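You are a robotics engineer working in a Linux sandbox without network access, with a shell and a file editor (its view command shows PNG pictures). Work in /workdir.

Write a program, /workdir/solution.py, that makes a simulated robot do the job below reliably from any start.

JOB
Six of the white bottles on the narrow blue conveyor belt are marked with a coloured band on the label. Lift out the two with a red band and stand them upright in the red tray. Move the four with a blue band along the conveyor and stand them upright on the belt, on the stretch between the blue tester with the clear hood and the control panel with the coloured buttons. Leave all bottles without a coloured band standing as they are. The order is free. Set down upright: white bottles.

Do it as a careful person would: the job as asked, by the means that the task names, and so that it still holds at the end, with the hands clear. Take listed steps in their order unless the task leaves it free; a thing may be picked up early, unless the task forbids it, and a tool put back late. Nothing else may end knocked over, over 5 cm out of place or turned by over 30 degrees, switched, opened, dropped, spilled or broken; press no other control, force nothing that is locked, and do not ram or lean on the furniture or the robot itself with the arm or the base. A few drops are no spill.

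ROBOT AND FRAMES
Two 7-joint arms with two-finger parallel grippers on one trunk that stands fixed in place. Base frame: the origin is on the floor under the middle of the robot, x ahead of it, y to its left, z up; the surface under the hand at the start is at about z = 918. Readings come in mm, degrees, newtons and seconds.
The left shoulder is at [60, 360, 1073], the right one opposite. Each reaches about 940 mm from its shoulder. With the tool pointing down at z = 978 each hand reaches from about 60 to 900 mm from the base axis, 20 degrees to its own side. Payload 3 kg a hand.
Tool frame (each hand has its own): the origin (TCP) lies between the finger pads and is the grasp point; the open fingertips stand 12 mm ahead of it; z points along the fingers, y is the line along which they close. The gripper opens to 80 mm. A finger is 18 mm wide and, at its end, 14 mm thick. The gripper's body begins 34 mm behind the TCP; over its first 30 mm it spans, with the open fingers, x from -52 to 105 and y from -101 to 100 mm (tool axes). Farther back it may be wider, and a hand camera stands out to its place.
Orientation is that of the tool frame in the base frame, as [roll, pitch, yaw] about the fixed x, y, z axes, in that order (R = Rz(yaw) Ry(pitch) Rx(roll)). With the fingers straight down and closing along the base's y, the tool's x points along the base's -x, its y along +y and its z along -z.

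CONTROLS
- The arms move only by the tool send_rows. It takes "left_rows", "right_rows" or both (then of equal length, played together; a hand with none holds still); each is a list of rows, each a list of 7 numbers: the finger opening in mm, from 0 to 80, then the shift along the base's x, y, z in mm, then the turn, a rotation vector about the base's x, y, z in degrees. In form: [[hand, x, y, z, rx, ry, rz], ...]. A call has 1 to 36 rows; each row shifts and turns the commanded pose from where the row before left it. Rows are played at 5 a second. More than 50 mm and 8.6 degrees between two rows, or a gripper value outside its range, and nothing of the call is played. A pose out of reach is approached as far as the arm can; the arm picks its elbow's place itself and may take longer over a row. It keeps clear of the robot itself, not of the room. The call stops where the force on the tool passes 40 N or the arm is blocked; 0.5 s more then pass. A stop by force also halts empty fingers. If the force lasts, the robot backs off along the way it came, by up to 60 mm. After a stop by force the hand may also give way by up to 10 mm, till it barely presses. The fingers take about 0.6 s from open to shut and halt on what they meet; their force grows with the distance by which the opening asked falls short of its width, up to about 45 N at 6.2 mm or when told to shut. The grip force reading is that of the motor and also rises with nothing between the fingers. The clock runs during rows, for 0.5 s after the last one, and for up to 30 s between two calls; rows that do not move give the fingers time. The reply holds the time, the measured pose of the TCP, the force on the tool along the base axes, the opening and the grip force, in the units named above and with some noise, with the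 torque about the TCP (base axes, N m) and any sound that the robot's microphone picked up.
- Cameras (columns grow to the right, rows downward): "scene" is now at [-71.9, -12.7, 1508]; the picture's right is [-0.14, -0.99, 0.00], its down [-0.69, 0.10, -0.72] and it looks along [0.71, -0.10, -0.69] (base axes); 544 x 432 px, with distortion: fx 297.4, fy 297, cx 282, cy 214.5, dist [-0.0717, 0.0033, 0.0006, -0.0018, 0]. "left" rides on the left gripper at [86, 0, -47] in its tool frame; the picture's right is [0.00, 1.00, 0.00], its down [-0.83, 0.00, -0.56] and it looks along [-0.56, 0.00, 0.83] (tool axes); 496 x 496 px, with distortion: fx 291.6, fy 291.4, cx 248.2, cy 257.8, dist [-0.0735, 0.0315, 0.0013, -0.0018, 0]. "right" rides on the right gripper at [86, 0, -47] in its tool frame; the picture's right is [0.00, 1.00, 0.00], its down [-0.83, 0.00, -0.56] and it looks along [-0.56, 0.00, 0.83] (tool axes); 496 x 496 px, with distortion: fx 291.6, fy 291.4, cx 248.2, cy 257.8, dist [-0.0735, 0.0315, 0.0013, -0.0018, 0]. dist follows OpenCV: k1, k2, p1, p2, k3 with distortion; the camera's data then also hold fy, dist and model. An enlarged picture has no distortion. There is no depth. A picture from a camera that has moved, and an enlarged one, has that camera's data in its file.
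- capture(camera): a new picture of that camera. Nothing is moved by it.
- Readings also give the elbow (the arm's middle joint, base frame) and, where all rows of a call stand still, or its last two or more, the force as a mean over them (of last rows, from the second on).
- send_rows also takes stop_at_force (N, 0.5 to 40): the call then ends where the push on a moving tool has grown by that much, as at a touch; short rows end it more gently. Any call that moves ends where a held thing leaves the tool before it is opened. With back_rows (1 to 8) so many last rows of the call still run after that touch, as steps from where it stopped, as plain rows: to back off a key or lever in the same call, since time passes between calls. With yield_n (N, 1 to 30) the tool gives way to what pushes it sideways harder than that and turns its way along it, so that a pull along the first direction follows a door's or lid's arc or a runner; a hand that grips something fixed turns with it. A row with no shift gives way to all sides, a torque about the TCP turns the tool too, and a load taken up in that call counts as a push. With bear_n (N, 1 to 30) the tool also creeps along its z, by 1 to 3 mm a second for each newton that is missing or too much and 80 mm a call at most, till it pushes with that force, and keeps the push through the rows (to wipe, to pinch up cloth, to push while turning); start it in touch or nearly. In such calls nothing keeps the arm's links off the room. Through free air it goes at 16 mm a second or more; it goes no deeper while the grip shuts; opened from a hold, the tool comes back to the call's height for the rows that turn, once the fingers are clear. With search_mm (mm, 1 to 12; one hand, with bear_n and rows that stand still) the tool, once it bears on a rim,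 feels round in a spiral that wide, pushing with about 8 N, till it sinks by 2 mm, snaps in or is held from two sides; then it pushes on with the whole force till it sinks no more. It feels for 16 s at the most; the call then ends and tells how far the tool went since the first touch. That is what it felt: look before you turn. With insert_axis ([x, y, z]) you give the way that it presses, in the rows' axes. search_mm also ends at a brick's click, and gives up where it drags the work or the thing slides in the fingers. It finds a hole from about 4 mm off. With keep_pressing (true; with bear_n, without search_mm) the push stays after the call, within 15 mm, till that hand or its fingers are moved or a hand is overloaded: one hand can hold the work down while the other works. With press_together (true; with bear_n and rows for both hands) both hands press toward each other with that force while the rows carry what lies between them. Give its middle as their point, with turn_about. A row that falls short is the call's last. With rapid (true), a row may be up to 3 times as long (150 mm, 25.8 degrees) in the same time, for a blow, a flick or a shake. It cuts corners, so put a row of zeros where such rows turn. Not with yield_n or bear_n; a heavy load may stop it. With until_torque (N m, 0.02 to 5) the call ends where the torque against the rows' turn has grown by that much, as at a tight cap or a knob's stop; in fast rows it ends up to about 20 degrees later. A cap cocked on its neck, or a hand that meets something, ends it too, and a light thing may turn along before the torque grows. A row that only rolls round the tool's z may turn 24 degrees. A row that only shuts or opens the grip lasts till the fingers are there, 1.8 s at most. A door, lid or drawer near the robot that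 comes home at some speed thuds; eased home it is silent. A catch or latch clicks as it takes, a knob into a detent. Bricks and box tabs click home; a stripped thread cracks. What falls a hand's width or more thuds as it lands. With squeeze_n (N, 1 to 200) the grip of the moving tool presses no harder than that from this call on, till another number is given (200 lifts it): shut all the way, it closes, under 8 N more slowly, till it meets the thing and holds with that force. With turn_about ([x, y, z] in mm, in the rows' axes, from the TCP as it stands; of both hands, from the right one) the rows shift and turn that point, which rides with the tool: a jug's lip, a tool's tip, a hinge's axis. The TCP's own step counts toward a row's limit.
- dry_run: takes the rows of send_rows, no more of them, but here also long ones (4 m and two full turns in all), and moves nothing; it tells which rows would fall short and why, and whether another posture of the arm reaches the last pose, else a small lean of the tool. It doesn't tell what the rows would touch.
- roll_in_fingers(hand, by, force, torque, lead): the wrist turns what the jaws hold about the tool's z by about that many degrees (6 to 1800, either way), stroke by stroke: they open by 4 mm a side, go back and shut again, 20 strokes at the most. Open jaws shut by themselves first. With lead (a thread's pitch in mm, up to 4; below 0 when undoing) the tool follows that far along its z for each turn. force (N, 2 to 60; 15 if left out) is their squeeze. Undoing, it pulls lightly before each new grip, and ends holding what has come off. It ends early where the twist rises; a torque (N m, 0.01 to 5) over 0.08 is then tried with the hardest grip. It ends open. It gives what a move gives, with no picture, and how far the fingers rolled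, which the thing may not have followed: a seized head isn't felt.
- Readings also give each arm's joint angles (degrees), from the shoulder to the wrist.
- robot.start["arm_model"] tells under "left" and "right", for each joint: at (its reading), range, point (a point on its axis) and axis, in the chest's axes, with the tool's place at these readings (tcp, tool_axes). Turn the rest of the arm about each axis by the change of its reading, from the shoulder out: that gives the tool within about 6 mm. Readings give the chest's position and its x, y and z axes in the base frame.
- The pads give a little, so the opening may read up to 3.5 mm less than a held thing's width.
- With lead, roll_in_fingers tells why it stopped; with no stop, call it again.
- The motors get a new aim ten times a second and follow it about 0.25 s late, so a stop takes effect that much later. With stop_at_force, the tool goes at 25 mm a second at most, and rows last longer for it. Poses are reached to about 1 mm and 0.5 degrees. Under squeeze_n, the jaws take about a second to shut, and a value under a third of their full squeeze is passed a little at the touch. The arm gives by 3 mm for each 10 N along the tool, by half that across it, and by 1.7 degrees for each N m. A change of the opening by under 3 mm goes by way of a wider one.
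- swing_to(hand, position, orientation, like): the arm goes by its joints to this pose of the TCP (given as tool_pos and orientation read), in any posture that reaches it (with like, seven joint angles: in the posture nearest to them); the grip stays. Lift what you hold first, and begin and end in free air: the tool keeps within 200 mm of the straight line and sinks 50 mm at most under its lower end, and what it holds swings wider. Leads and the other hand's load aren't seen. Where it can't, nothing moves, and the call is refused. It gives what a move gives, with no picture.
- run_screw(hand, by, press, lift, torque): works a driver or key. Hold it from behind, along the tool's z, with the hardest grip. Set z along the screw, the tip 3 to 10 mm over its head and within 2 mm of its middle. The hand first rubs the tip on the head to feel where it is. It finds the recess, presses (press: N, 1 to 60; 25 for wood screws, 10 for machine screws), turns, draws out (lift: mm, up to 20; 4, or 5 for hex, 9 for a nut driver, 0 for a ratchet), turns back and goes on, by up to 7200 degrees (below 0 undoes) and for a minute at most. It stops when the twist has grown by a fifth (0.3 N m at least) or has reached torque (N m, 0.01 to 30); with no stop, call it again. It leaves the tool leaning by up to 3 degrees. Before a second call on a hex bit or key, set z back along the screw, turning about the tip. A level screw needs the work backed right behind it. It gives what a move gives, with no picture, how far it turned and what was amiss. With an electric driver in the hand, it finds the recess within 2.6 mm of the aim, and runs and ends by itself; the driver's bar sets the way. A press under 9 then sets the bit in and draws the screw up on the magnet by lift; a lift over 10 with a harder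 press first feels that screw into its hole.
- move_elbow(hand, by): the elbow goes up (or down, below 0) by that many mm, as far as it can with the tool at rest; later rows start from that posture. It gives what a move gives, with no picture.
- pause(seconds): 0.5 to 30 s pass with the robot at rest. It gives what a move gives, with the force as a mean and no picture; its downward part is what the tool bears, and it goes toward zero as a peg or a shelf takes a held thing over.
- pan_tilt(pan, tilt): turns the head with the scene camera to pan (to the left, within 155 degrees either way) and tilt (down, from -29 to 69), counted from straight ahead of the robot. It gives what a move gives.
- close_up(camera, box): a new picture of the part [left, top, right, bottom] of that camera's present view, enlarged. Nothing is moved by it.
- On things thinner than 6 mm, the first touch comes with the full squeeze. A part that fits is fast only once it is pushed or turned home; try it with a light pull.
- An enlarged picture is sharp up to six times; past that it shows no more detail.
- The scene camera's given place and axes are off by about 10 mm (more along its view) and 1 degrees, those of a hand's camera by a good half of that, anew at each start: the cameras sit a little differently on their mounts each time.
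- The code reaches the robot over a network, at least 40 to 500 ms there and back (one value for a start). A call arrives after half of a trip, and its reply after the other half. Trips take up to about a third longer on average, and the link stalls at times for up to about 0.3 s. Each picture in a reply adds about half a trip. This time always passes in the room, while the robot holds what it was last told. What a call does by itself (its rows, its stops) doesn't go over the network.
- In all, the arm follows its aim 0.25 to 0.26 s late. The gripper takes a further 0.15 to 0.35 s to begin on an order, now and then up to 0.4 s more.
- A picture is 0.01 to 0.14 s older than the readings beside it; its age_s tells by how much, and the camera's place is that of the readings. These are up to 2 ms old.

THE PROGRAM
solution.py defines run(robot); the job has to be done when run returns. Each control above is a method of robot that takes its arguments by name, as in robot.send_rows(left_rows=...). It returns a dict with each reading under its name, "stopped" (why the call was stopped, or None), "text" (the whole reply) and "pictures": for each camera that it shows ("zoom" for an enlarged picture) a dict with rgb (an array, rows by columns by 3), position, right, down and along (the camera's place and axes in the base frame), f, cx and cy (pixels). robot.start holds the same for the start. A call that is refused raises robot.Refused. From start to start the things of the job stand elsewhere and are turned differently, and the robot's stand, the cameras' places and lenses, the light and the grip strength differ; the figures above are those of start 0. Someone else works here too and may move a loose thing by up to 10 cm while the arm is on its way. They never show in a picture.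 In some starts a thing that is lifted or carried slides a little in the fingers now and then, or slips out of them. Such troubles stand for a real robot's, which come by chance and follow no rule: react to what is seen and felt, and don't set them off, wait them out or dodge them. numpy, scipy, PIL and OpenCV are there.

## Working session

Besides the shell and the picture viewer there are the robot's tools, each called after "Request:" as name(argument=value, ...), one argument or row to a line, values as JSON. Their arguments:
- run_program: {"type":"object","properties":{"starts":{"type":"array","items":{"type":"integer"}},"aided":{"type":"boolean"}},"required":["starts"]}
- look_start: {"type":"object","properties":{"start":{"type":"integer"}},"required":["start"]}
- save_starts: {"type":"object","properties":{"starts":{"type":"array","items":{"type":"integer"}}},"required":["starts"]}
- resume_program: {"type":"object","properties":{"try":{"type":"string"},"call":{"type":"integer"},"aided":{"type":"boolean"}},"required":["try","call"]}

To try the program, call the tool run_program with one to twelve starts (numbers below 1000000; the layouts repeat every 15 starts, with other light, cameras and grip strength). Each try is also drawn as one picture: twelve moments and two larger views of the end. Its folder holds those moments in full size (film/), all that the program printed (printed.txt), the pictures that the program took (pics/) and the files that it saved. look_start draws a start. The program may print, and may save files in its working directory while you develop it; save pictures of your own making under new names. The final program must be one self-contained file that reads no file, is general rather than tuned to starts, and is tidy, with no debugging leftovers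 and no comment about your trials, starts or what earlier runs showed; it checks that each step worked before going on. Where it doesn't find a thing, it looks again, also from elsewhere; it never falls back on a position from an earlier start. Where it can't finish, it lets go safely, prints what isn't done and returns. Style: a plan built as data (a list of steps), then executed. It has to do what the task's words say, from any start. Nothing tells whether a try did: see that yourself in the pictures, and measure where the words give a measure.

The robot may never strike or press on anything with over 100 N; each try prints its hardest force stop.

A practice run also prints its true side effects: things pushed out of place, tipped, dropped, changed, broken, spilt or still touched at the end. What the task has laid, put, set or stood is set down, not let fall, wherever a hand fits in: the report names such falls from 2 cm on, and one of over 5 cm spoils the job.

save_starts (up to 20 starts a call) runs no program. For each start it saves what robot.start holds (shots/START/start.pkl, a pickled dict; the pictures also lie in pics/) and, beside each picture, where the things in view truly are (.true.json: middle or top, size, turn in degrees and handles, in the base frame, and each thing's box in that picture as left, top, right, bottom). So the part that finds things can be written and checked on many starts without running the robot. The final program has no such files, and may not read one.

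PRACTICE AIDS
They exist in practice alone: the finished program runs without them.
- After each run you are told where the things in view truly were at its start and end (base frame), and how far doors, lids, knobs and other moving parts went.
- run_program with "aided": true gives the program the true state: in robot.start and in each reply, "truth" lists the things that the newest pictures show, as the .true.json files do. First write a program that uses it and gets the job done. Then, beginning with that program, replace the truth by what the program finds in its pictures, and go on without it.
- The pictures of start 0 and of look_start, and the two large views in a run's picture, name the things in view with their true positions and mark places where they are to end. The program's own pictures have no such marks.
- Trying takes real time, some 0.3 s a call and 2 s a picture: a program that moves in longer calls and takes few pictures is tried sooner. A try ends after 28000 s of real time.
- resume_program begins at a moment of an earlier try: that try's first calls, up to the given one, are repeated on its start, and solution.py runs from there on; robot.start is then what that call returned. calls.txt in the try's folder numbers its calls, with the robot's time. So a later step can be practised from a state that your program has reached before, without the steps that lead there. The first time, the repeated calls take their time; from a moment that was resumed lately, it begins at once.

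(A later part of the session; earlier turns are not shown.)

```bash
cd /workdir && cat src/p3_world.py src/p4_paths.py
```

```text
# ---------------------------------------------------------------- the map

@dataclass(eq=False)
class Bottle:
    xy: np.ndarray
    error: float = 99.0          # how far off xy may be
    seen: int = 0                # number of the last look that showed it
    votes: dict = field(default_factory=lambda: {"plain": 0.01, "red": 0.0, "blue": 0.0})

    @property
    def band(self):
        return max(self.votes, key=self.votes.get)


@dataclass(eq=False)
class Fallen:
    """A banded bottle that lies on its side."""
    band: str
    foot: np.ndarray
    axis: np.ndarray

    def point(self, height):
        return self.foot + np.asarray(height, float)[..., None] * self.axis


@dataclass
class Frame:
    """A place and a heading on the bench, with local coordinates along and across that heading."""
    origin: np.ndarray
    angle: float

    def to_base(self, local):
        return self.origin + np.asarray(local, float) @ unit(np.array([self.angle, self.angle + 90]))

    def to_local(self, xy):
        return (np.asarray(xy)[..., :2] - self.origin) @ unit(np.array([self.angle, self.angle + 90])).T


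def cells(raster, xy, step=1):
    index = np.rint((xy[..., :2] - AREA_MIN) / step).astype(int)
    return raster[np.clip(index[..., 0], 0, raster.shape[0] - 1), np.clip(index[..., 1], 0, raster.shape[1] - 1)]


def top_view(views, colour, low, high, z):
    """How much of a colour the views show at height z, on a 2 mm raster of the bench."""
    places = at_height(area_grid(2), z)
    total, weight = 0.0, 1e-3
    for view in views:
        where = view.project(places)
        visible = pixels(view.open_mask(), where)
        total = total + visible * pixels(ramp(getattr(view, colour), low, high) * (view.bright > 0.12), where)
        weight = weight + visible
    return total / weight


def best_frame(score, start, stages):
    """Coarse to fine search over (x, y, angle). A stage is (spans, steps, width of the edge probes)."""
    best = np.array(start, float)
    for spans, steps, width in stages:
        tried = best + grid(*[np.arange(-a, a + b / 2, b) for a, b in zip(spans, steps)]).reshape(-1, 3)
        axes = np.stack([unit(tried[:, 2]), unit(tried[:, 2] + 90)], 1)
        scores = score(lambda raster, local: cells(raster, tried[:, None, :2] + local @ axes, 2), width)
        best = tried[scores >= scores.max() - 0.004].mean(0) if width < 5 else tried[scores.argmax()]
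    return Frame(best[:2], best[2]), scores.max()


class World:
    """What is known of the bench. In the belt's frame x runs across it, away from the robot, y along it."""

    def __init__(self):
        self.bottles, self.fallen = [], []
        self.belt = self.tray = None
        self.tester_y = self.panel_y = None
        self.looks = 0

    def marked(self, band=None):
        return [b for b in self.bottles if b.band != "plain" and band in (None, b.band)]

    def forget(self, bottle):
        self.bottles = [b for b in self.bottles if b is not bottle]
        self.fallen = [b for b in self.fallen if b is not bottle]

    def lacks(self, band):
        return len(self.marked(band)) + sum(fallen.band == band for fallen in self.fallen) < WANTED[band]

    def caps(self):
        standing = [at_height(bottle.xy, self.floor(bottle.xy) + CAP_H) for bottle in self.bottles]
        return standing + [fallen.point(CAP_H) for fallen in self.fallen]

    def floor(self, xy):
        if self.tray and (np.abs(self.tray.to_local(xy)) < TRAY_HALF).all():
            return TRAY_Z
        return BENCH_Z if self.belt and abs(self.belt.to_local(xy)[0]) > BELT_HALF + 8 else BELT_Z

    def stretch(self):
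        """From where to where along the belt the blue bottles belong."""
        return self.panel_y + 20, self.tester_y - 82

    def is_home(self, bottle):
        if bottle.band == "red":
            return bool((np.abs(self.tray.to_local(bottle.xy)) < TRAY_HALF - BODY_R).all())
        across, along = self.belt.to_local(bottle.xy)
        return abs(across) < BELT_HALF - BODY_R and self.stretch()[0] + 25 < along < self.stretch()[1] - 25

    def homes(self, band):
        """Places for the bottles with this band, the preferred ones first."""
        if band == "red":
            return self.tray.to_base([[-42, 0], [42, 0], [0, 0], [-55, 25], [55, -25], [-55, -25], [55, 25]])
        far, near = self.stretch()
        along = np.r_[np.linspace(far + 62, near - 58, WANTED["blue"]), np.arange(far + 45, near - 44, 10)]
        return self.belt.to_base([[0, y] for y in along])

    def obstacles(self, skip=None):
        """Everything as upright prisms: (corners, rounding, top)."""
        def box(x0, x1, y0, y1, top):
            return self.belt.to_base([[x0, y0], [x1, y0], [x1, y1], [x0, y1]]), 0, top

        things = []
        for bottle in self.bottles:
            if bottle is not skip:
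                things += [([bottle.xy], BODY_R, BELT_Z + SHOULDER_H), ([bottle.xy], CAP_R, BELT_Z + TOP_H)]
                if bottle.band == "plain" and self.belt and self.belt.to_local(bottle.xy)[0] < -85:
                    things.append(([bottle.xy], 62, 945))                      # the tray that it stands in
        for fallen in self.fallen:
            if fallen is not skip:
                ends = fallen.point([10, TOP_H - 10])
                things.append((ends[:, :2], BODY_R + 2, ends[:, 2].max() + BODY_R))
        if self.tray:
            rim = self.tray.to_base((TRAY_HALF - 3) * [[1, 1], [1, -1], [-1, -1], [-1, 1]])
            things += [([rim[k - 1], rim[k]], 3, TRAY_RIM_Z) for k in range(4)]
        if self.belt:
            things.append(box(90, 450, -900, 900, 1018))                       # glassware and tools behind the belt
            if self.tester_y is None:
                things.append(box(106, 450, -900, 900, 1100))
            else:
                y = self.tester_y
                things += [box(78, 280, y - 82, y + 82, 984),                  # the tester, its hood and handle
                           box(137, 280, y - 57, y + 57, 1100), box(106, 140, y - 44, y + 44, 1090)]
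            if self.panel_y is not None:
                y = self.panel_y
                things += [box(-290, -70, y - 110, y, 1000), box(-290, -70, y - 500, y - 110, 1060),
                           box(48, 72, y - 85, y + 20, 960), box(45, 70, y - 44, y - 17, 1046)]   # gate and lever
        return things

    def heights(self, around, above=0.0, skip=None):
        """A 1 mm raster of the obstacles' tops, each grown sideways and upward."""
        raster = np.full(AREA_SIZE, BENCH_Z, np.float32)
        for corners, rounding, top in sorted(self.obstacles(skip), key=lambda thing: thing[2]):
            corners = np.rint((np.array(corners) - AREA_MIN)[:, ::-1] * 16).astype(np.int32)
            cv2.fillConvexPoly(raster, corners, top + above, shift=4)
            if rounding + around >= 1:
                cv2.polylines(raster, [np.vstack([corners, corners[:1]])], True, top + above,
                              int(round(2 * (rounding + around))), shift=4)
        return raster

    def clearance(self, places, above, skip=None):
        """How far each place is from the nearest thing that is higher than `above`."""
        free = (self.heights(0.0, skip=skip) <= above).astype(np.uint8)
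        return cells(cv2.distanceTransform(free, cv2.DIST_L2, 5), places)

    # ---- what the pictures add

    def absorb(self, view, slack=0.0):
        """Brings the bottles up to date with a view. A view with slack is too coarse to rule one out."""
        self.looks += 1
        unseen = list(self.bottles)
        for cap in sorted(view.caps, key=lambda c: -c.fit):
            middle = view.locate(cap.pixel, BELT_Z + CAP_H)
            middle = view.locate(cap.pixel, self.floor(middle) + CAP_H)
            if self.belt and self.belt.to_local(middle)[0] > 100 + slack:
                continue
            error = slack + (0.3 + 1.5 / view.scale(middle)) / cap.fit ** 2
            bottle = min(self.bottles, key=lambda b: distance(b.xy, middle), default=None)
            if bottle is None or distance(bottle.xy, middle) > 30:
                bottle = Bottle(middle[:2])
                self.bottles.append(bottle)
            elif bottle in unseen:
                unseen.remove(bottle)
            else:
                continue
            if error < 1.3 * bottle.error or distance(bottle.xy, middle) > 2 * error + 2:
                bottle.xy, bottle.error = middle[:2], error
            bottle.seen = self.looks
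        tops, visible = self.heights(-1.0), view.open_mask()

        def in_sight(points, beyond):
            rays = normed(view.position - points)
            along = points[..., None, :] + rays[..., None, :] * np.arange(beyond, 260, 4)[:, None]
            return (cells(tops, along) < along[..., 2]).all(-1) & (view.read(visible, points) > 0.99)

        for bottle in list(self.bottles):
            if bottle not in unseen:
                read_band(view, bottle, self.floor(bottle.xy), in_sight)
            elif not slack:
                lid = at_height(bottle.xy + 9 * unit(np.arange(0, 360, 45)), BELT_Z + TOP_H + 1)
                plain_to_see = view.scale(lid[0]) > 0.6 and view.steepness(lid[0]) > 0.45 and in_sight(lid, 4).all()
                if plain_to_see and view.read(view.gold, lid - 4 * UP).mean() < 0.25:
                    self.forget(bottle)

    def find_belt(self, views):
        blue = top_view(views, "blue", 0.12, 0.3, BELT_Z)
        along = np.arange(-600, 400, 12.0)

        def score(read, width):
            def line(across):
                return read(blue, np.stack([np.full_like(along, across), along], -1))
            return sum((line(side * (BELT_HALF - width)) - line(side * (BELT_HALF + width))).mean(1) for side in (-1, 1))

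        belt, fit = best_frame(score, (750, 0, 0), [((300, 0, 24), (6, 1, 1), 10), ((10, 0, 1.5), (1, 1, 0.15), 3)])
        if fit > 0.08:
            self.belt = belt
        return fit > 0.08

    def find_tester(self, views):
        """The tester is the blue top with a green button and display just behind the belt."""
        blue, green = top_view(views, "blue", 0.08, 0.2, 968), top_view(views, "green", 0.12, 0.3, 972)
        along = np.arange(-700, 700, 2.0)
        strip = self.belt.to_base(grid(np.arange(80, 136, 4.0), along))
        blue, green = cells(blue, strip, 2), cells(green, strip, 2)
        cover = ramp(np.maximum(blue, green).mean(0), 0.15, 0.45)
        shape = np.r_[-np.ones(15), np.ones(80), -np.ones(15)] / 80
        score = np.convolve(cover, shape, "same") * (np.convolve(green.mean(0), np.ones(80) / 80, "same") > 0.02)
        if score.max() > 0.6:
            self.tester_y = along[score > score.max() - 0.03].mean()
        return score.max() > 0.6

    def find_panel(self, views):
        """The panel begins just before its green button, which has a red one beside it."""
        places = area_grid(2)
        across, along = np.moveaxis(self.belt.to_local(places), -1, 0)
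        for view in views:
            green = ndimage.uniform_filter(top_view([view], "green", 0.12, 0.3, 968), 5) > 0.7
            red = ndimage.uniform_filter(top_view([view], "red", 0.25, 0.5, 968), 5) > 0.7
            labels, count = ndimage.label(green & (across > -330) & (across < -80) & (along < self.tester_y - 250))
            for button in sorted((places[labels == k].mean(0) for k in range(1, count + 1)), key=lambda p: -p[1]):
                if red[distance(places, button - 46 * unit(self.belt.angle + 90)) < 20].any():
                    self.panel_y = self.belt.to_local(button)[1] + 55
                    return True
        return False

    def find_tray(self, views):
        """Fits the tray's outline to the edge of the red patch; parts of it may be hidden."""
        rim, foot = (top_view(views, "red", 0.4, 0.6, z) for z in (TRAY_RIM_Z - 2, BENCH_Z + 2))
        body = ndimage.uniform_filter(rim, 45)
        if body.max() < 0.35:
            return False
        sides = [(np.array(side), t) for side in ((1, 0), (-1, 0), (0, 1), (0, -1))
                 for t in np.linspace(-0.85, 0.85, 9 if side[0] else 13)]
        edge = np.array([(side + t * np.abs(side[::-1])) * TRAY_HALF for side, t in sides])
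        outward = np.array([side for side, _ in sides])
        inside = grid(np.linspace(-85, 85, 6), np.linspace(-55, 55, 4)).reshape(-1, 2)

        def score(read, width):
            def red(out):
                return np.minimum(read(rim, edge + outward * out), read(foot, edge + outward * (out - 2)))
            return 0.7 * (red(-width) - red(width)).mean(1) + 0.3 * read(rim, inside).mean(1)

        start = (*area_grid(2)[body > 0.9 * body.max()].mean(0), 0)
        tray, fit = best_frame(score, start, [((90, 90, 90), (10, 10, 6), 12), ((12, 12, 6), (3, 3, 2), 6),
                                              ((5, 5, 3), (1, 1, 0.75), 3)])
        if fit < 0.55:
            return False
        if self.tray:
            tray.angle += 180 * round((self.tray.angle - tray.angle) / 180)
            self.follow_tray(tray)
        self.tray = tray
        return True

    def follow_tray(self, tray):
        """What stands in a tray that was moved has gone with it."""
        if distance(tray.origin, self.tray.origin) > 8 or abs(tray.angle - self.tray.angle) > 6:
            for bottle in self.bottles:
                if self.floor(bottle.xy) == TRAY_Z:
                    bottle.xy, bottle.error = tray.to_base(self.tray.to_local(bottle.xy)), 10.0


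def read_band(view, bottle, floor, in_sight):
    """Adds a vote on a standing bottle's band, if enough of its label is in sight."""
    sight = view.position - at_height(bottle.xy, floor + BAND_H)
    slant = np.linalg.norm(sight[:2]) / np.linalg.norm(sight)
    band = side_points(view, bottle.xy, floor, BAND_H + np.array([-4, 0, 4]))
    paper = side_points(view, bottle.xy, floor, (46, 52, 58))
    on_band, on_paper = in_sight(band, 12), in_sight(paper, 12)
    if 14 * slant * view.scale(band[1, 4]) < 3.5 or on_band.sum() < 10 or on_paper.sum() < 8:
        return
    red, blue = (view.read(colour, band)[on_band] - np.median(view.read(colour, paper)[on_paper])
                 for colour in (view.red, view.blue))
    shares = {"red": np.mean(red > 0.25), "blue": np.mean(blue > 0.15)}
    shares["plain"] = 0.6 * (1 - sum(shares.values()))
    for name in bottle.votes:
        bottle.votes[name] = 0.8 * bottle.votes[name] + shares[name] * on_band.mean()


# ---------------------------------------------------------------- the hand and its paths

SHOULDERS = {"left": np.array([60.0, 360.0, 1073.0]), "right": np.array([60.0, -360.0, 1073.0])}
INWARD = {"left": -1, "right": 1}    # the wrist can turn much farther this way than the other
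WRIST_REACH = 702.0                  # from the shoulder to the wrist, with the elbow still bent
GRIP_H, HOVER, CLEARANCE = 89.0, 42.0, 14.0
WIDE, AJAR = 80.0, 42.0              # finger openings for looking and for going round a cap
CAMERA, CAMERA_SLANT = np.array([86.0, 0.0, -47.0]), 34.0
PAD_MIDDLE = np.array([0.0, 5.8, 4.0])    # from the middle of a pad's face
HAND_BOXES = [((-32, -103, -100), (32, 103, -34)), ((-52, -25, -100), (-32, 25, -34)),
              ((64, -20, -85), (106, 20, -34)), ((-55, -55, -170), (55, 55, -100))]
MARGINS = ((3.0, 1e4), (6.0, 6.0), (10.0, 1.5), (16.0, 0.4))     # (gap, cost of having less than that)
YAWS = np.arange(-127.5, 128, 7.5)
LEANS = (0, 8, 15, 21, 27)
EASY = 9.0                           # a carry that costs less than this is better than changing hands
RAISING_LEAN, RAISING_H = -40.0, 92.0     # the grip from which a lying bottle can be swung upright


class Pose(namedtuple("Pose", "position yaw lean")):
    """Fingers down, then leaned about their closing line toward the heading `yaw`, away from the camera.

    The fields may be arrays, for many poses at once.
    """

    @property
    def turn(self):
        angles = np.stack(np.broadcast_arrays(self.yaw, 180.0 - np.asarray(self.lean)), -1)
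        return Rotation.from_euler("ZY", angles, degrees=True)

    def raised(self, by):
        return self._replace(position=self.position + UP * by)


Carry = namedtuple("Carry", "cost hand lean places yaws")
Grip = namedtuple("Grip", "cost hand pose width raises")


def wrist_yaw(hand, position, yaw):
    """The same heading, counted the way round that the wrist can turn."""
    ahead = heading(position - SHOULDERS[hand])
    return ahead + INWARD[hand] * ((INWARD[hand] * (yaw - ahead) + 135) % 360 - 135)


def finger_boxes(opening):
    return [((-10, side * opening / 2, front), (10, side * (opening / 2 + thick), back))
            for side in (-1, 1) for thick, front, back in ((15, 12, -10), (21, -10, -22), (27, -22, -34))]


def box_points(low, high, spacing):
    points = grid(*[np.linspace(a, b, int(np.ceil(abs(b - a) / spacing)) + 1) for a, b in zip(low, high)]).reshape(-1, 3)
    return points[(np.isclose(points, low) | np.isclose(points, high)).any(1)]


@lru_cache
def hand_points(opening):
    return np.vstack([box_points(*box, 15) for box in HAND_BOXES] + [box_points(*box, 8) for box in finger_boxes(opening)])


def reach_cost(hand, poses):
    """Small within easy reach, huge beyond the arm's length or the wrist's range."""
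    pointing = poses.turn.as_matrix()[..., 2]
    outward = poses.position - 207 * pointing - SHOULDERS[hand]
    along = (outward * pointing).sum(-1)
    length = np.hypot(along, np.sqrt((outward ** 2).sum(-1) - along ** 2) - 88)
    twist = INWARD[hand] * (poses.yaw - heading(outward))
    beyond = (length > WRIST_REACH) | (twist < -102) | (twist > 190) | (INWARD[hand] * poses.position[..., 1] > 330)
    return ramp(length, WRIST_REACH - 25, WRIST_REACH) + 1e4 * beyond


class Room:
    """Tells how tight poses of the hand are among the mapped obstacles."""

    def __init__(self, world, skip=None):
        self.rasters = [(world.heights(gap, gap, skip), cost) for gap, cost in MARGINS]

    def cost(self, poses, body):
        """`body` are points in the tool's frame."""
        offsets = body.astype(np.float32) @ np.swapaxes(poses.turn.as_matrix(), -1, -2).astype(np.float32)
        points = poses.position[..., None, :].astype(np.float32) + offsets
        x, y = (np.clip(points[..., k] - np.float32(AREA_MIN[k] - 0.5), 0, AREA_SIZE[k] - 1).astype(np.int32) for k in (0, 1))
        flat = x * AREA_SIZE[1] + y
        return sum(cost * (raster.take(flat) > points[..., 2]).any(-1) for raster, cost in self.rasters)

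    def way_cost(self, hand, way, body):
        poses = between(way)
        costs = np.minimum(self.cost(poses, body), 300) + np.minimum(reach_cost(hand, poses), 30) + 0.1
        return costs.sum()


def resample(points, spacing):
    run = np.r_[0, np.cumsum(np.linalg.norm(np.diff(points, axis=0), axis=1) + 1e-9)]
    even = np.linspace(0, run[-1], int(run[-1] / spacing) + 2)
    return np.stack([np.interp(even, run, column) for column in points.T], -1)


def between(way, spacing=12.0, lever=130.0):
    """Closely spaced poses along a list of poses. A turn counts as the way of a point at `lever`."""
    per_degree = np.radians(lever)
    points = resample(np.array([[*p.position, p.yaw * per_degree, p.lean * per_degree] for p in way]), spacing)
    return Pose(points[:, :3], points[:, 3] / per_degree, points[:, 4] / per_degree)


def low_route(world, bottle, start, goal):
    """Places of the grip on a way that keeps a bottle just above the bench and wide of other things."""
    step = 5
    places = area_grid(step)
    rise = np.maximum(cells(world.heights(BODY_R + 4, skip=bottle), places) - BELT_Z, 0)
    gap = world.clearance(places, BELT_Z, bottle) - BODY_R
    toll = 1 + 0.25 * rise + 4.0 * (gap < 8) + 2.0 * (gap < 18) + 1.0 * (gap < 38)
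    toll += 4.0 * (1 - ramp(world.clearance(places, BELT_Z + SHOULDER_H - 8, bottle), 40, 125))
    number = np.arange(toll.size).reshape(toll.shape)
    inner = number[2:-2, 2:-2].ravel()
    moves = ((1, 0), (0, 1), (1, 1), (1, -1), (2, 1), (2, -1), (1, 2), (1, -2))
    ends = [inner + dx * toll.shape[1] + dy for dx, dy in moves]
    costs = [np.hypot(*move) * (toll.flat[inner] + toll.flat[end]) for move, end in zip(moves, ends)]
    graph = sparse.csr_matrix((np.concatenate(costs), (np.tile(inner, len(moves)), np.concatenate(ends))), (toll.size,) * 2)
    _, before = dijkstra(graph, directed=False, indices=cells(number, goal, step), return_predecessors=True)
    nodes = [cells(number, start, step)]
    while before[nodes[-1]] >= 0:
        nodes.append(before[nodes[-1]])
    way = resample(np.vstack([start, places.reshape(-1, 2)[nodes[1:-1]], goal]), 2.0)
    way[1:-1] = ndimage.gaussian_filter1d(way, 4, axis=0, mode="nearest")[1:-1]
    way = resample(way, 8.0)
    tops = np.maximum(cells(world.heights(BODY_R + 2, skip=bottle), way), BELT_Z)
    tops = ndimage.gaussian_filter1d(ndimage.maximum_filter1d(tops, 13, mode="nearest"), 1.5, mode="nearest")
    return at_height(way, tops + CLEARANCE + GRIP_H)


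def plan_carry(world, room, hand, lean, places, first_yaw=None, picking=True):
    """The best yaw of the hand at each place of a route. None where the hand can't follow it."""
    def end_cost(xy):
        grips = Pose(at_height(xy, world.floor(xy) + GRIP_H), YAWS, lean)
        return 3 * (room.cost(grips, hand_points(AJAR)) + reach_cost(hand, grips.raised(HOVER))) + np.abs(YAWS) / 200

    total = end_cost(places[0]) if picking else np.zeros(len(YAWS))
    if first_yaw is not None:
        total = total + 1e4 * (np.abs(YAWS - first_yaw) > 3.8)
    last = end_cost(places[-1])
    if total.min() >= 1e4 or last.min() >= 1e4:
        return None
    options = []
    for place in places:
        shifted = np.stack([np.r_[np.inf, total[:-1]] + 0.08, total, np.r_[total[1:], np.inf] + 0.08])
        options.append(shifted.argmin(0) - 1)
        poses = Pose(place, YAWS, lean)
        total = shifted.min(0) + 0.3 * room.cost(poses, hand_points(2 * CAP_R)) + 0.1 * reach_cost(hand, poses)
    total = total + last
    if total.min() >= 1e3:
        return None
    choice = [total.argmin()]
    for option in options[::-1]:
        choice.append(choice[-1] + option[choice[-1]])
    return Carry(total.min() + (lean / 9) ** 2, hand, lean, np.vstack([places[0], places]), YAWS[choice[::-1]])


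def poses_of(carry):
    yaws = ndimage.gaussian_filter1d(carry.yaws, 1.0, mode="nearest")
    yaws[[0, -1]] = carry.yaws[[0, -1]]
    return [Pose(place, yaw, carry.lean) for place, yaw in zip(carry.places, yaws)]


def best_carry(world, bottle, goal, ruled_out):
    places, room = low_route(world, bottle, bottle.xy, goal), Room(world, bottle)
    carries = [plan_carry(world, room, hand, lean, places)
               for hand in SHOULDERS for lean in LEANS if (hand, lean) not in ruled_out]
    return min(filter(None, carries), key=lambda carry: carry.cost, default=None)


def free_way(world, hand, start, goal, opening):
    """Poses for the empty hand: straight if there is room, else drawn up and back on the way."""
    room = Room(world)

    def aside(pose, z, back):
        position = pose.position.copy()
        position[2] = max(position[2], z)
        if world.belt and back is not None:
            position[:2] -= unit(world.belt.angle) * max(world.belt.to_local(position)[0] + back, 0)
        return pose._replace(position=position)

    ways = [[aside(start, z, back), aside(goal, z, back), goal] for z in (1050, 1095, 1135) for back in (None, 40, 130)]
    return min(ways, key=lambda way: room.way_cost(hand, [start, *way], hand_points(opening)))


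def viewpoint(world, hand, aim, swing, span):
    """A pose from which the hand's camera sees a place; `swing` turns it off the arm's own heading."""
    room = Room(world)
    for more, turned in ((0, swing), (50, swing), (50, swing / 2), (120, swing / 2), (0, 90 * INWARD[hand]), (220, 0), (350, 0)):
        for lean in (0, 10, 20, -15):
            pose = Pose(at_height(aim, BELT_Z + 70), heading(aim - SHOULDERS[hand][:2]) + turned, lean)
            sight = pose._replace(lean=lean + CAMERA_SLANT - 4).turn.apply(UP)
            pose.position[:] -= (span + more) * sight + pose.turn.apply(CAMERA)
            pose.position[2] = np.clip(pose.position[2], 1095, 1260)
            tight = room.cost(pose, hand_points(WIDE)) + reach_cost(hand, pose)
            if tight < 0.9 and distance(pose.position, SHOULDERS[hand]) > 260 and pose.position[0] > 220:
                return pose
    raise Trouble("no place to look from")


def spare_place(world, bottle, near, hands, room_wanted, reach):
    """A clear place on the bench, close to `near` and within `reach` of the shoulders of these hands."""
    places = area_grid(10).reshape(-1, 2)
    across, gap = world.belt.to_local(places)[:, 0], world.clearance(places, BELT_Z, bottle)
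    barred = (across > -95) | (across < -420) | (np.abs(places[:, 1]) > 330) | (gap < BODY_R + 12)
    barred |= (np.abs(world.tray.to_local(places)) < TRAY_HALF).all(1)
    price = distance(places, near) + 1e5 * barred + 8 * np.maximum(room_wanted - gap, 0)
    for hand in hands:
        span = distance(places, SHOULDERS[hand])
        price += 10 * np.maximum(np.maximum(span - reach, 350 - span), 0)
    return places[price.argmin()]


def lying_grips(world, fallen):
    """The grips that there is room for on a lying bottle, the best first."""
    room, grips = Room(world, fallen), []
    holds = [(height, lean, back) for height in (48, 30, 60, RAISING_H) for lean in (0, -15, 15, -28) for back in (0, 180)]
    for hand in SHOULDERS:
        for height, lean, back in [(RAISING_H, RAISING_LEAN, 0), *holds]:
            position = fallen.point(height) + 2 * UP
            pose = Pose(position, wrist_yaw(hand, position, heading(fallen.axis) + back), lean)
            width, raises = 2 * (CAP_R if height > SHOULDER_H else BODY_R), lean == RAISING_LEAN
            cost = room.cost(pose, hand_points(width + 14)) + 3 * reach_cost(hand, pose.raised(60))
            cost += distance(position, SHOULDERS[hand]) / 300 + (0 if raises else 8 + abs(lean) / 15 + abs(height - 48) / 30)
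            if cost < 1e3:
                grips.append(Grip(cost, hand, pose, width, raises))
    return sorted(grips, key=lambda grip: grip.cost)


def righting_way(world, fallen, grip):
    """From a grip on a lying bottle to a clear place, where it ends upright or, at least, handier to grip."""
    room, hand, start = Room(world, fallen), grip.hand, grip.pose
    spot = spare_place(world, fallen, start.position, [hand], 150, 540)
    underside = fallen.point(np.arange(14, TOP_H - 10, 14))[:, None] + box_points((-14, -14, -13), (14, 14, 0), 14)
    body = np.vstack([hand_points(grip.width), start.turn.inv().apply(underside.reshape(-1, 3) - start.position)])
    pitch = np.degrees(np.arcsin(fallen.axis[2])) * np.cos(np.radians(start.yaw - heading(fallen.axis)))
    ways = []
    for lift in (CLEARANCE, 50, 115):
        for twist in (0, 45, -45, 90):
            direction = heading(spot - SHOULDERS[hand][:2]) + INWARD[hand] * twist
            yaw = wrist_yaw(hand, at_height(spot, 0.0), start.yaw + direction - heading(fallen.axis))
            lifted = start.raised(lift)
            arrived = lifted._replace(position=at_height(spot, lifted.position[2]))
            laid = Pose(at_height(spot, BENCH_Z + BODY_R + 2 + CLEARANCE), yaw, start.lean - pitch)
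            way = [lifted, arrived, laid._replace(position=arrived.position), laid]
            if grip.raises:
                way[-1:] = [Pose(at_height(spot, BENCH_Z + CLEARANCE + RAISING_H * up + BODY_R * flat), yaw, laid.lean + angle)
                            for angle in range(15, 91, 15) for flat, up in [unit(angle)]]
            ways.append((room.way_cost(hand, way, body) + lift / 10, way))
    cost, way = min(ways, key=lambda pair: pair[0])
    return way if cost < 300 else None
```

```bash
cd /workdir && cat src/p5_arm.py; cat dev/build.sh dev/tail.py dev/lib.py
```

```text
# ---------------------------------------------------------------- the arms

PARKED_JOINTS = [-34, -42, 0, 135, 0, 87, -34]


class Arm:
    def __init__(self, robot, hand):
        self.robot, self.hand = robot, hand
        self.mount = np.zeros(6)
        self.opening = WIDE
        self.load, self.load_width = None, 0.0
        self.parked = False
        self.note(robot.start)

    def note(self, reply):
        position = np.array(reply[self.hand + "_tool_pos"], float)
        self.turn = Rotation.from_euler("xyz", reply[self.hand + "_orientation"], degrees=True)
        axes = self.turn.as_matrix()
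        self.pose = Pose(position, wrist_yaw(self.hand, position, heading(axes[:, 1]) - 90), -np.degrees(np.arcsin(axes[2, 0])))
        self.width = reply[self.hand + "_grip_width"]
        self.askew = abs(reply[self.hand + "_joint angles"][2])

    def rows(self, poses):
        """Rows from the present pose through these poses."""
        shifts = np.diff(np.vstack([self.pose.position, poses.position]), axis=0)
        turns = Rotation.concatenate([self.turn, poses.turn])
        twists = (turns[1:] * turns[:-1].inv()).as_rotvec(degrees=True)
        return [[self.opening, *shift.tolist(), *twist.tolist()] for shift, twist in zip(shifts, twists)]

    def send(self, rows, **options):
        """Plays rows. Gives the reason if they were stopped."""
        for first in range(0, len(rows), 36):
            reply = self.robot.send_rows(**{self.hand + "_rows": rows[first:first + 36]}, **options)
            self.note(reply)
            if reply["stopped"]:
                return reply["stopped"]
        return None

    def glide(self, way, speed, **options):
        """Goes through poses with a gentle start and end. Gives the reason if it was stopped."""
        self.parked = False
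        fine = between([self.pose, *way], 0.5, max(130, 1.6 * speed))
        last = len(fine.yaw) - 1
        count = int(np.ceil(last * 0.5 / (0.2 * speed))) + (2 if speed > 30 else 0)
        pace = np.minimum(np.minimum(np.arange(count), np.arange(count)[::-1]) + 1, 3 if speed > 30 else 1)
        stops = np.rint(np.cumsum(pace) / pace.sum() * last).astype(int)
        return self.send(self.rows(Pose(*(values[stops] for values in fine))), **options)

    def move(self, way, speed, within=8.0, **options):
        """Like glide, but it has to get there."""
        stopped = self.glide(way, speed, **options)
        if stopped:
            raise Trouble(f"{self.hand} arm {stopped}")
        if np.linalg.norm(self.pose.position - way[-1].position) > within:
            raise Trouble(f"{self.hand} arm fell short")

    def straighten(self, pose):
        """Over many moves the elbow wanders sideways; this brings it back. For the parked arm only."""
        self.note(self.robot.swing_to(hand=self.hand, position=pose.position.tolist(), like=PARKED_JOINTS,
                                      orientation=pose.turn.as_euler("xyz", degrees=True).tolist()))

    def fingers(self, opening):
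        self.opening = opening
        self.send([[opening, 0, 0, 0, 0, 0, 0]] * 3)

    def grasp(self, load, width):
        self.load, self.load_width = load, width
        self.fingers(0.0)
        if not self.holds():
            raise Trouble("the fingers missed the bottle")

    def holds(self):
        return self.load is not None and 2 * CAP_R - 9 < self.width < self.load_width + 4

    def can_follow(self, way):
        poses = between([self.pose, *way], 1.0)
        some = np.linspace(0, len(poses.yaw) - 1, 25).astype(int)[1:]
        rows = self.rows(Pose(*(values[some] for values in poses)))
        return "would fall short" not in self.robot.dry_run(**{self.hand + "_rows": rows})["text"]

    def in_base(self, points):
        return self.pose.position + self.turn.apply(points)

    def pads(self):
        return self.in_base([PAD_MIDDLE * [1, side, 1] + [0, side * self.width / 2, 0] for side in (-1, 1)])

    def look(self):
        hiding = [self.in_base(box_points(np.array(low) + [-2, 0, 0], np.array(high) + [2, 0, 0], 99))
                  for low, high in finger_boxes(self.width - 3)]
        view = View(self.robot.capture(camera=self.hand)["pictures"][self.hand], self.mount, hiding)
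        if not self.load:
            find_caps(view)
        return view

    def see_load(self):
        """Foot and axis of the bottle that hangs in the fingers, or None if the picture is unclear."""
        ahead = at_height(unit(self.pose.yaw), 0.0)
        judge = Likeness(self.look(), self.load.band)
        starts = [normed(UP + tilt * ahead) for tilt in (0, -0.2, 0.2)]
        fits = [fit_bottle([judge], self.pose.position - GRIP_H * axis, axis, [UP, ahead], [ahead]) for axis in starts]
        foot, axis, shares = max(fits, key=lambda fit: fit[2].mean())
        return (foot, axis) if shares.min() > 0.45 else None


#!/bin/bash
# build.sh [mode [state.json]]
cd /workdir; cat src/p*.py > solution.py
if [ -n "$1" ]; then sed "s/@MODE@/$1/" dev/tail.py >> solution.py; echo "_STATE = $( [ -n "$2" ] && cat $2 || echo None )" >> solution.py; fi
python3 -c "import ast;ast.parse(open('solution.py').read())" && wc -l solution.py


# ======== development logging ========
import pickle as _pk, traceback as _tb, time as _time
_MODE = "@MODE@"
_real_run = run
_LOG = []
_LAST = {}
class _Rec:
    def __init__(s, r):
        s.r = r; s.start = r.start; s.Refused = r.Refused
    def __getattr__(s, n):
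        f = getattr(s.r, n)
        def g(**k):
            rep = f(**k)
            _LOG.append((n, k, {a: ({c: {x: y for x, y in p.items() if x != 'rgb'} for c, p in b.items()} if a == 'pictures' else b) for a, b in rep.items()}))
            _LAST.update({a: b for a, b in rep.items() if a in ('clock',)})
            if rep.get('stopped') and k.get('stop_at_force') != 3:
                h = 'left' if 'left_rows' in k else 'right'
                print(f"      #{len(_LOG)} stop: {rep['stopped']} | {rep.get(h+'_tool_pos')} w={rep.get(h+'_grip_width')} F={rep.get(h+'_wrist_force')}")
            for line in rep['text'].splitlines():
                if 'sound' in line or 'heard' in line or 'would fall' in line: print(f"      #{len(_LOG)}", line[:200])
            return rep
        return g
def _fmt(a):
    if isinstance(a, Bottle): return f"{a.band}@{np.round(a.xy,1).tolist()}"
    if isinstance(a, Arm): return f"{a.hand}@{np.round(a.pose.position,1).tolist()} w={a.width}"
    if isinstance(a, Carry): return f"carry({a.hand} cost={a.cost:.1f} lean={a.lean:.0f} yaw={a.yaws[0]}->{a.yaws[-1]} to={a.places[-1].round().tolist()} zmax={a.places[:,2].max():.0f})"
    if isinstance(a, Fallen): return f"fallen {a.band} mid={a.point(46).round(1).tolist()} head={heading(a.axis):.0f} up={a.axis[2]:.2f}"
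    if isinstance(a, Pose): return f"pose({a.position.round(1).tolist()} yaw={a.yaw:.0f} lean={a.lean:.0f})"
    if isinstance(a, np.ndarray): return str(a.round().tolist())
    return '' if callable(a) else str(a)
def _trace(name):
    f = getattr(Job, name)
    def g(s, *a, **k):
        print(f"  #{len(_LOG)} t={_LAST.get('clock')} {name}", *map(_fmt, a))
        return f(s, *a, **k)
    setattr(Job, name, g)
for _n in ('search', 'inspect', 'bring', 'pick_up', 'let_go', 'free_hands', 'stand_up', 'find_fallen'):
    if hasattr(Job, _n): _trace(_n)
def _dump(job):
    w = job.world
    print('MAP belt', w.belt, 'tester', w.tester_y, 'panel', w.panel_y, 'tray', w.tray)
    print('MAP', [_fmt(b) for b in w.marked()], len(w.bottles))
    print('MAP mounts', [a.mount.round(2).tolist() for a in job.arms.values()], job.scene_mount.round(2).tolist())
_plan = Job.make_plan
def _plan2(s):
    if s.surveyed and s.last_place is not None:
        w = s.world; f = lambda v: np.round(v, 2).tolist()
        d = dict(mounts=[f(a.mount) for a in s.arms.values()], scene=f(s.scene_mount), belt=f([*w.belt.origin, w.belt.angle]), tray=f([*w.tray.origin, w.tray.angle]),
                 ends=f([w.tester_y, w.panel_y]), last=f(s.last_place), bottles=[[*f(b.xy), b.band] for b in w.bottles])
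        open(f'state_{len(_LOG)}.txt', 'w').write(repr(d))
    return _plan(s)
Job.make_plan = _plan2
_survey = Job.survey
_see = Arm.see_load
def _see2(s):
    r = _see(s)
    if r is None: print(f"      #{len(_LOG)} load unclear")
    else:
        ahead = at_height(unit(s.pose.yaw), 0.0); d = s.pose.position - r[0]
        print(f"      #{len(_LOG)} load grip_h={d @ r[1]:.1f} off={(d - (d @ r[1]) * r[1]) @ ahead:.1f} tilt={np.degrees(np.arcsin(r[1] @ ahead)):.1f} w={s.width}")
    return r
Arm.see_load = _see2
def _survey2(s, _):
    if _STATE:
        w = s.world; d = _STATE
        for a, m in zip(s.arms.values(), d['mounts']): a.mount[:] = m
        s.scene_mount[:] = d['scene']; w.belt = Frame(np.array(d['belt'][:2]), d['belt'][2]); w.tray = Frame(np.array(d['tray'][:2]), d['tray'][2])
        w.tester_y, w.panel_y = d['ends']; s.last_place = np.array(d['last']); s.surveyed = True
        for x, y, band in d['bottles']:
            w.bottles.append(Bottle(np.array([x, y]), 2.0)); w.bottles[-1].votes[band] = 1.0
        s.from_head()
        return
    try: _survey(s, _)
    finally: _dump(s)
    if _MODE == 'survey': raise SystemExit
Job.survey = _survey2
def run(robot):
    try:
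        _real_run(_Rec(robot))
    except SystemExit:
        pass
    except Exception:
        _tb.print_exc(); print(_tb.format_exc())
    finally:
        _pk.dump(_LOG, open('log.pkl', 'wb')); _pk.dump({k: v for k, v in robot.start.items() if k != 'pictures'}, open('start.pkl', 'wb'))
        print('END', len(_LOG))
import glob, types, sys, json, pickle, numpy as np
np.set_printoptions(suppress=True, precision=2, linewidth=170)
def build():
    src=''.join(open(f).read() for f in sorted(glob.glob('/workdir/src/p*.py')))
    m=types.ModuleType('S'); sys.modules['S']=m; open('/workdir/dev/_built.py','w').write(src)
    exec(compile(src,'/workdir/dev/_built.py','exec'),m.__dict__); return m
def truth(i):
    seen={}
    for c in ['scene','left','right']:
        for t in json.load(open(f'/workdir/shots/{i%15}/pics/000_{c}.true.json'))['things']:
            p=t.get('centre',t.get('top')); seen[(t['name'],tuple(p))]=t
    X0,Y0,_=[p for (n,p) in seen if n.startswith('belt')][0]
    B=[(p[0],p[1],'red' if n[0]=='r' else 'blue') for (n,p) in seen if n.endswith('bottle') and n[0] in 'rs']
    B+=[(X0+2,Y0+v,None) for v in [417,552]+list(range(642,1200,45))]
    B+=[(X0-720+x,Y0+330+y,None) for x,y in [(554,318),(615,318),(496,321),(616,400),(496,478),(497,401),(554,482),(555,402),(616,481)]]
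    tray=[(p[0],p[1],t['yaw']) for (n,p),t in seen.items() if 'tray' in n][0]
    return dict(X0=X0,Y0=Y0,B=B,tray=tray)
def picture(f):
    from PIL import Image
    p=json.load(open(f+'.json')); p['rgb']=np.array(Image.open(f+'.png').convert('RGB')); return p

def load_run(d):
    """log entries with pictures filled in; also the last readings before each call"""
    import os
    log=pickle.load(open(d+'/log.pkl','rb'))
    files=sorted(f[:-4] for f in glob.glob(d+'/pics/*.png') if not os.path.basename(f).startswith('000'))
    k=0; out=[]; last=None
    for n,a,r in log:
        if 'left_tool_pos' in r: last=r
        f=None
        if r.get('pictures'):
            f=files[k]; k+=1
        out.append(dict(name=n,args=a,reply=r,file=f,last=last))
    return out
def view_of(S,e,mount):
    from PIL import Image
    cam=list(e['reply']['pictures'])[0]
    p=dict(e['reply']['pictures'][cam]); p['rgb']=np.array(Image.open(e['file']+'.png').convert('RGB'))
    class R:
        start=e['last']
        def capture(s,camera): return {'pictures':{camera:p}}
    if cam in('left','right'):
        a=S.Arm(R(),cam); a.mount=mount; v=a.look(); v.arm=a; v.rgb=p['rgb']; return v
    v=S.View(p,mount); v.rgb=p['rgb']; return v

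class Replay:
    """plays a run's logged replies back to a program"""
    class Refused(Exception): pass
    def __init__(s,d,upto=10**9):
        s.L=load_run(d); s.n=0; s.upto=min(upto,len(s.L))
        s.start=pickle.load(open(d+'/start.pkl','rb')) if glob.glob(d+'/start.pkl') else pickle.load(open('/workdir/shots/%s/start.pkl'%d.split('start')[1],'rb'))
    def __getattr__(s,name):
        def f(**k):
            from PIL import Image
            if s.n>=s.upto: raise SystemExit
            e=s.L[s.n]; s.n+=1
            assert e['name']==name,(s.n,e['name'],name)
            r=dict(e['reply'])
            if e['file']:
                c=list(r['pictures'])[0]; r['pictures']={c:dict(r['pictures'][c],rgb=np.array(Image.open(e['file']+'.png').convert('RGB')))}
            return r
        return f
def module_of(d):
    src=open(d+'/solution.py').read().split('# ======== development')[0]
    m=types.ModuleType('S'); sys.modules['S']=m; exec(compile(src,d+'/solution.py','exec'),m.__dict__); return m
```

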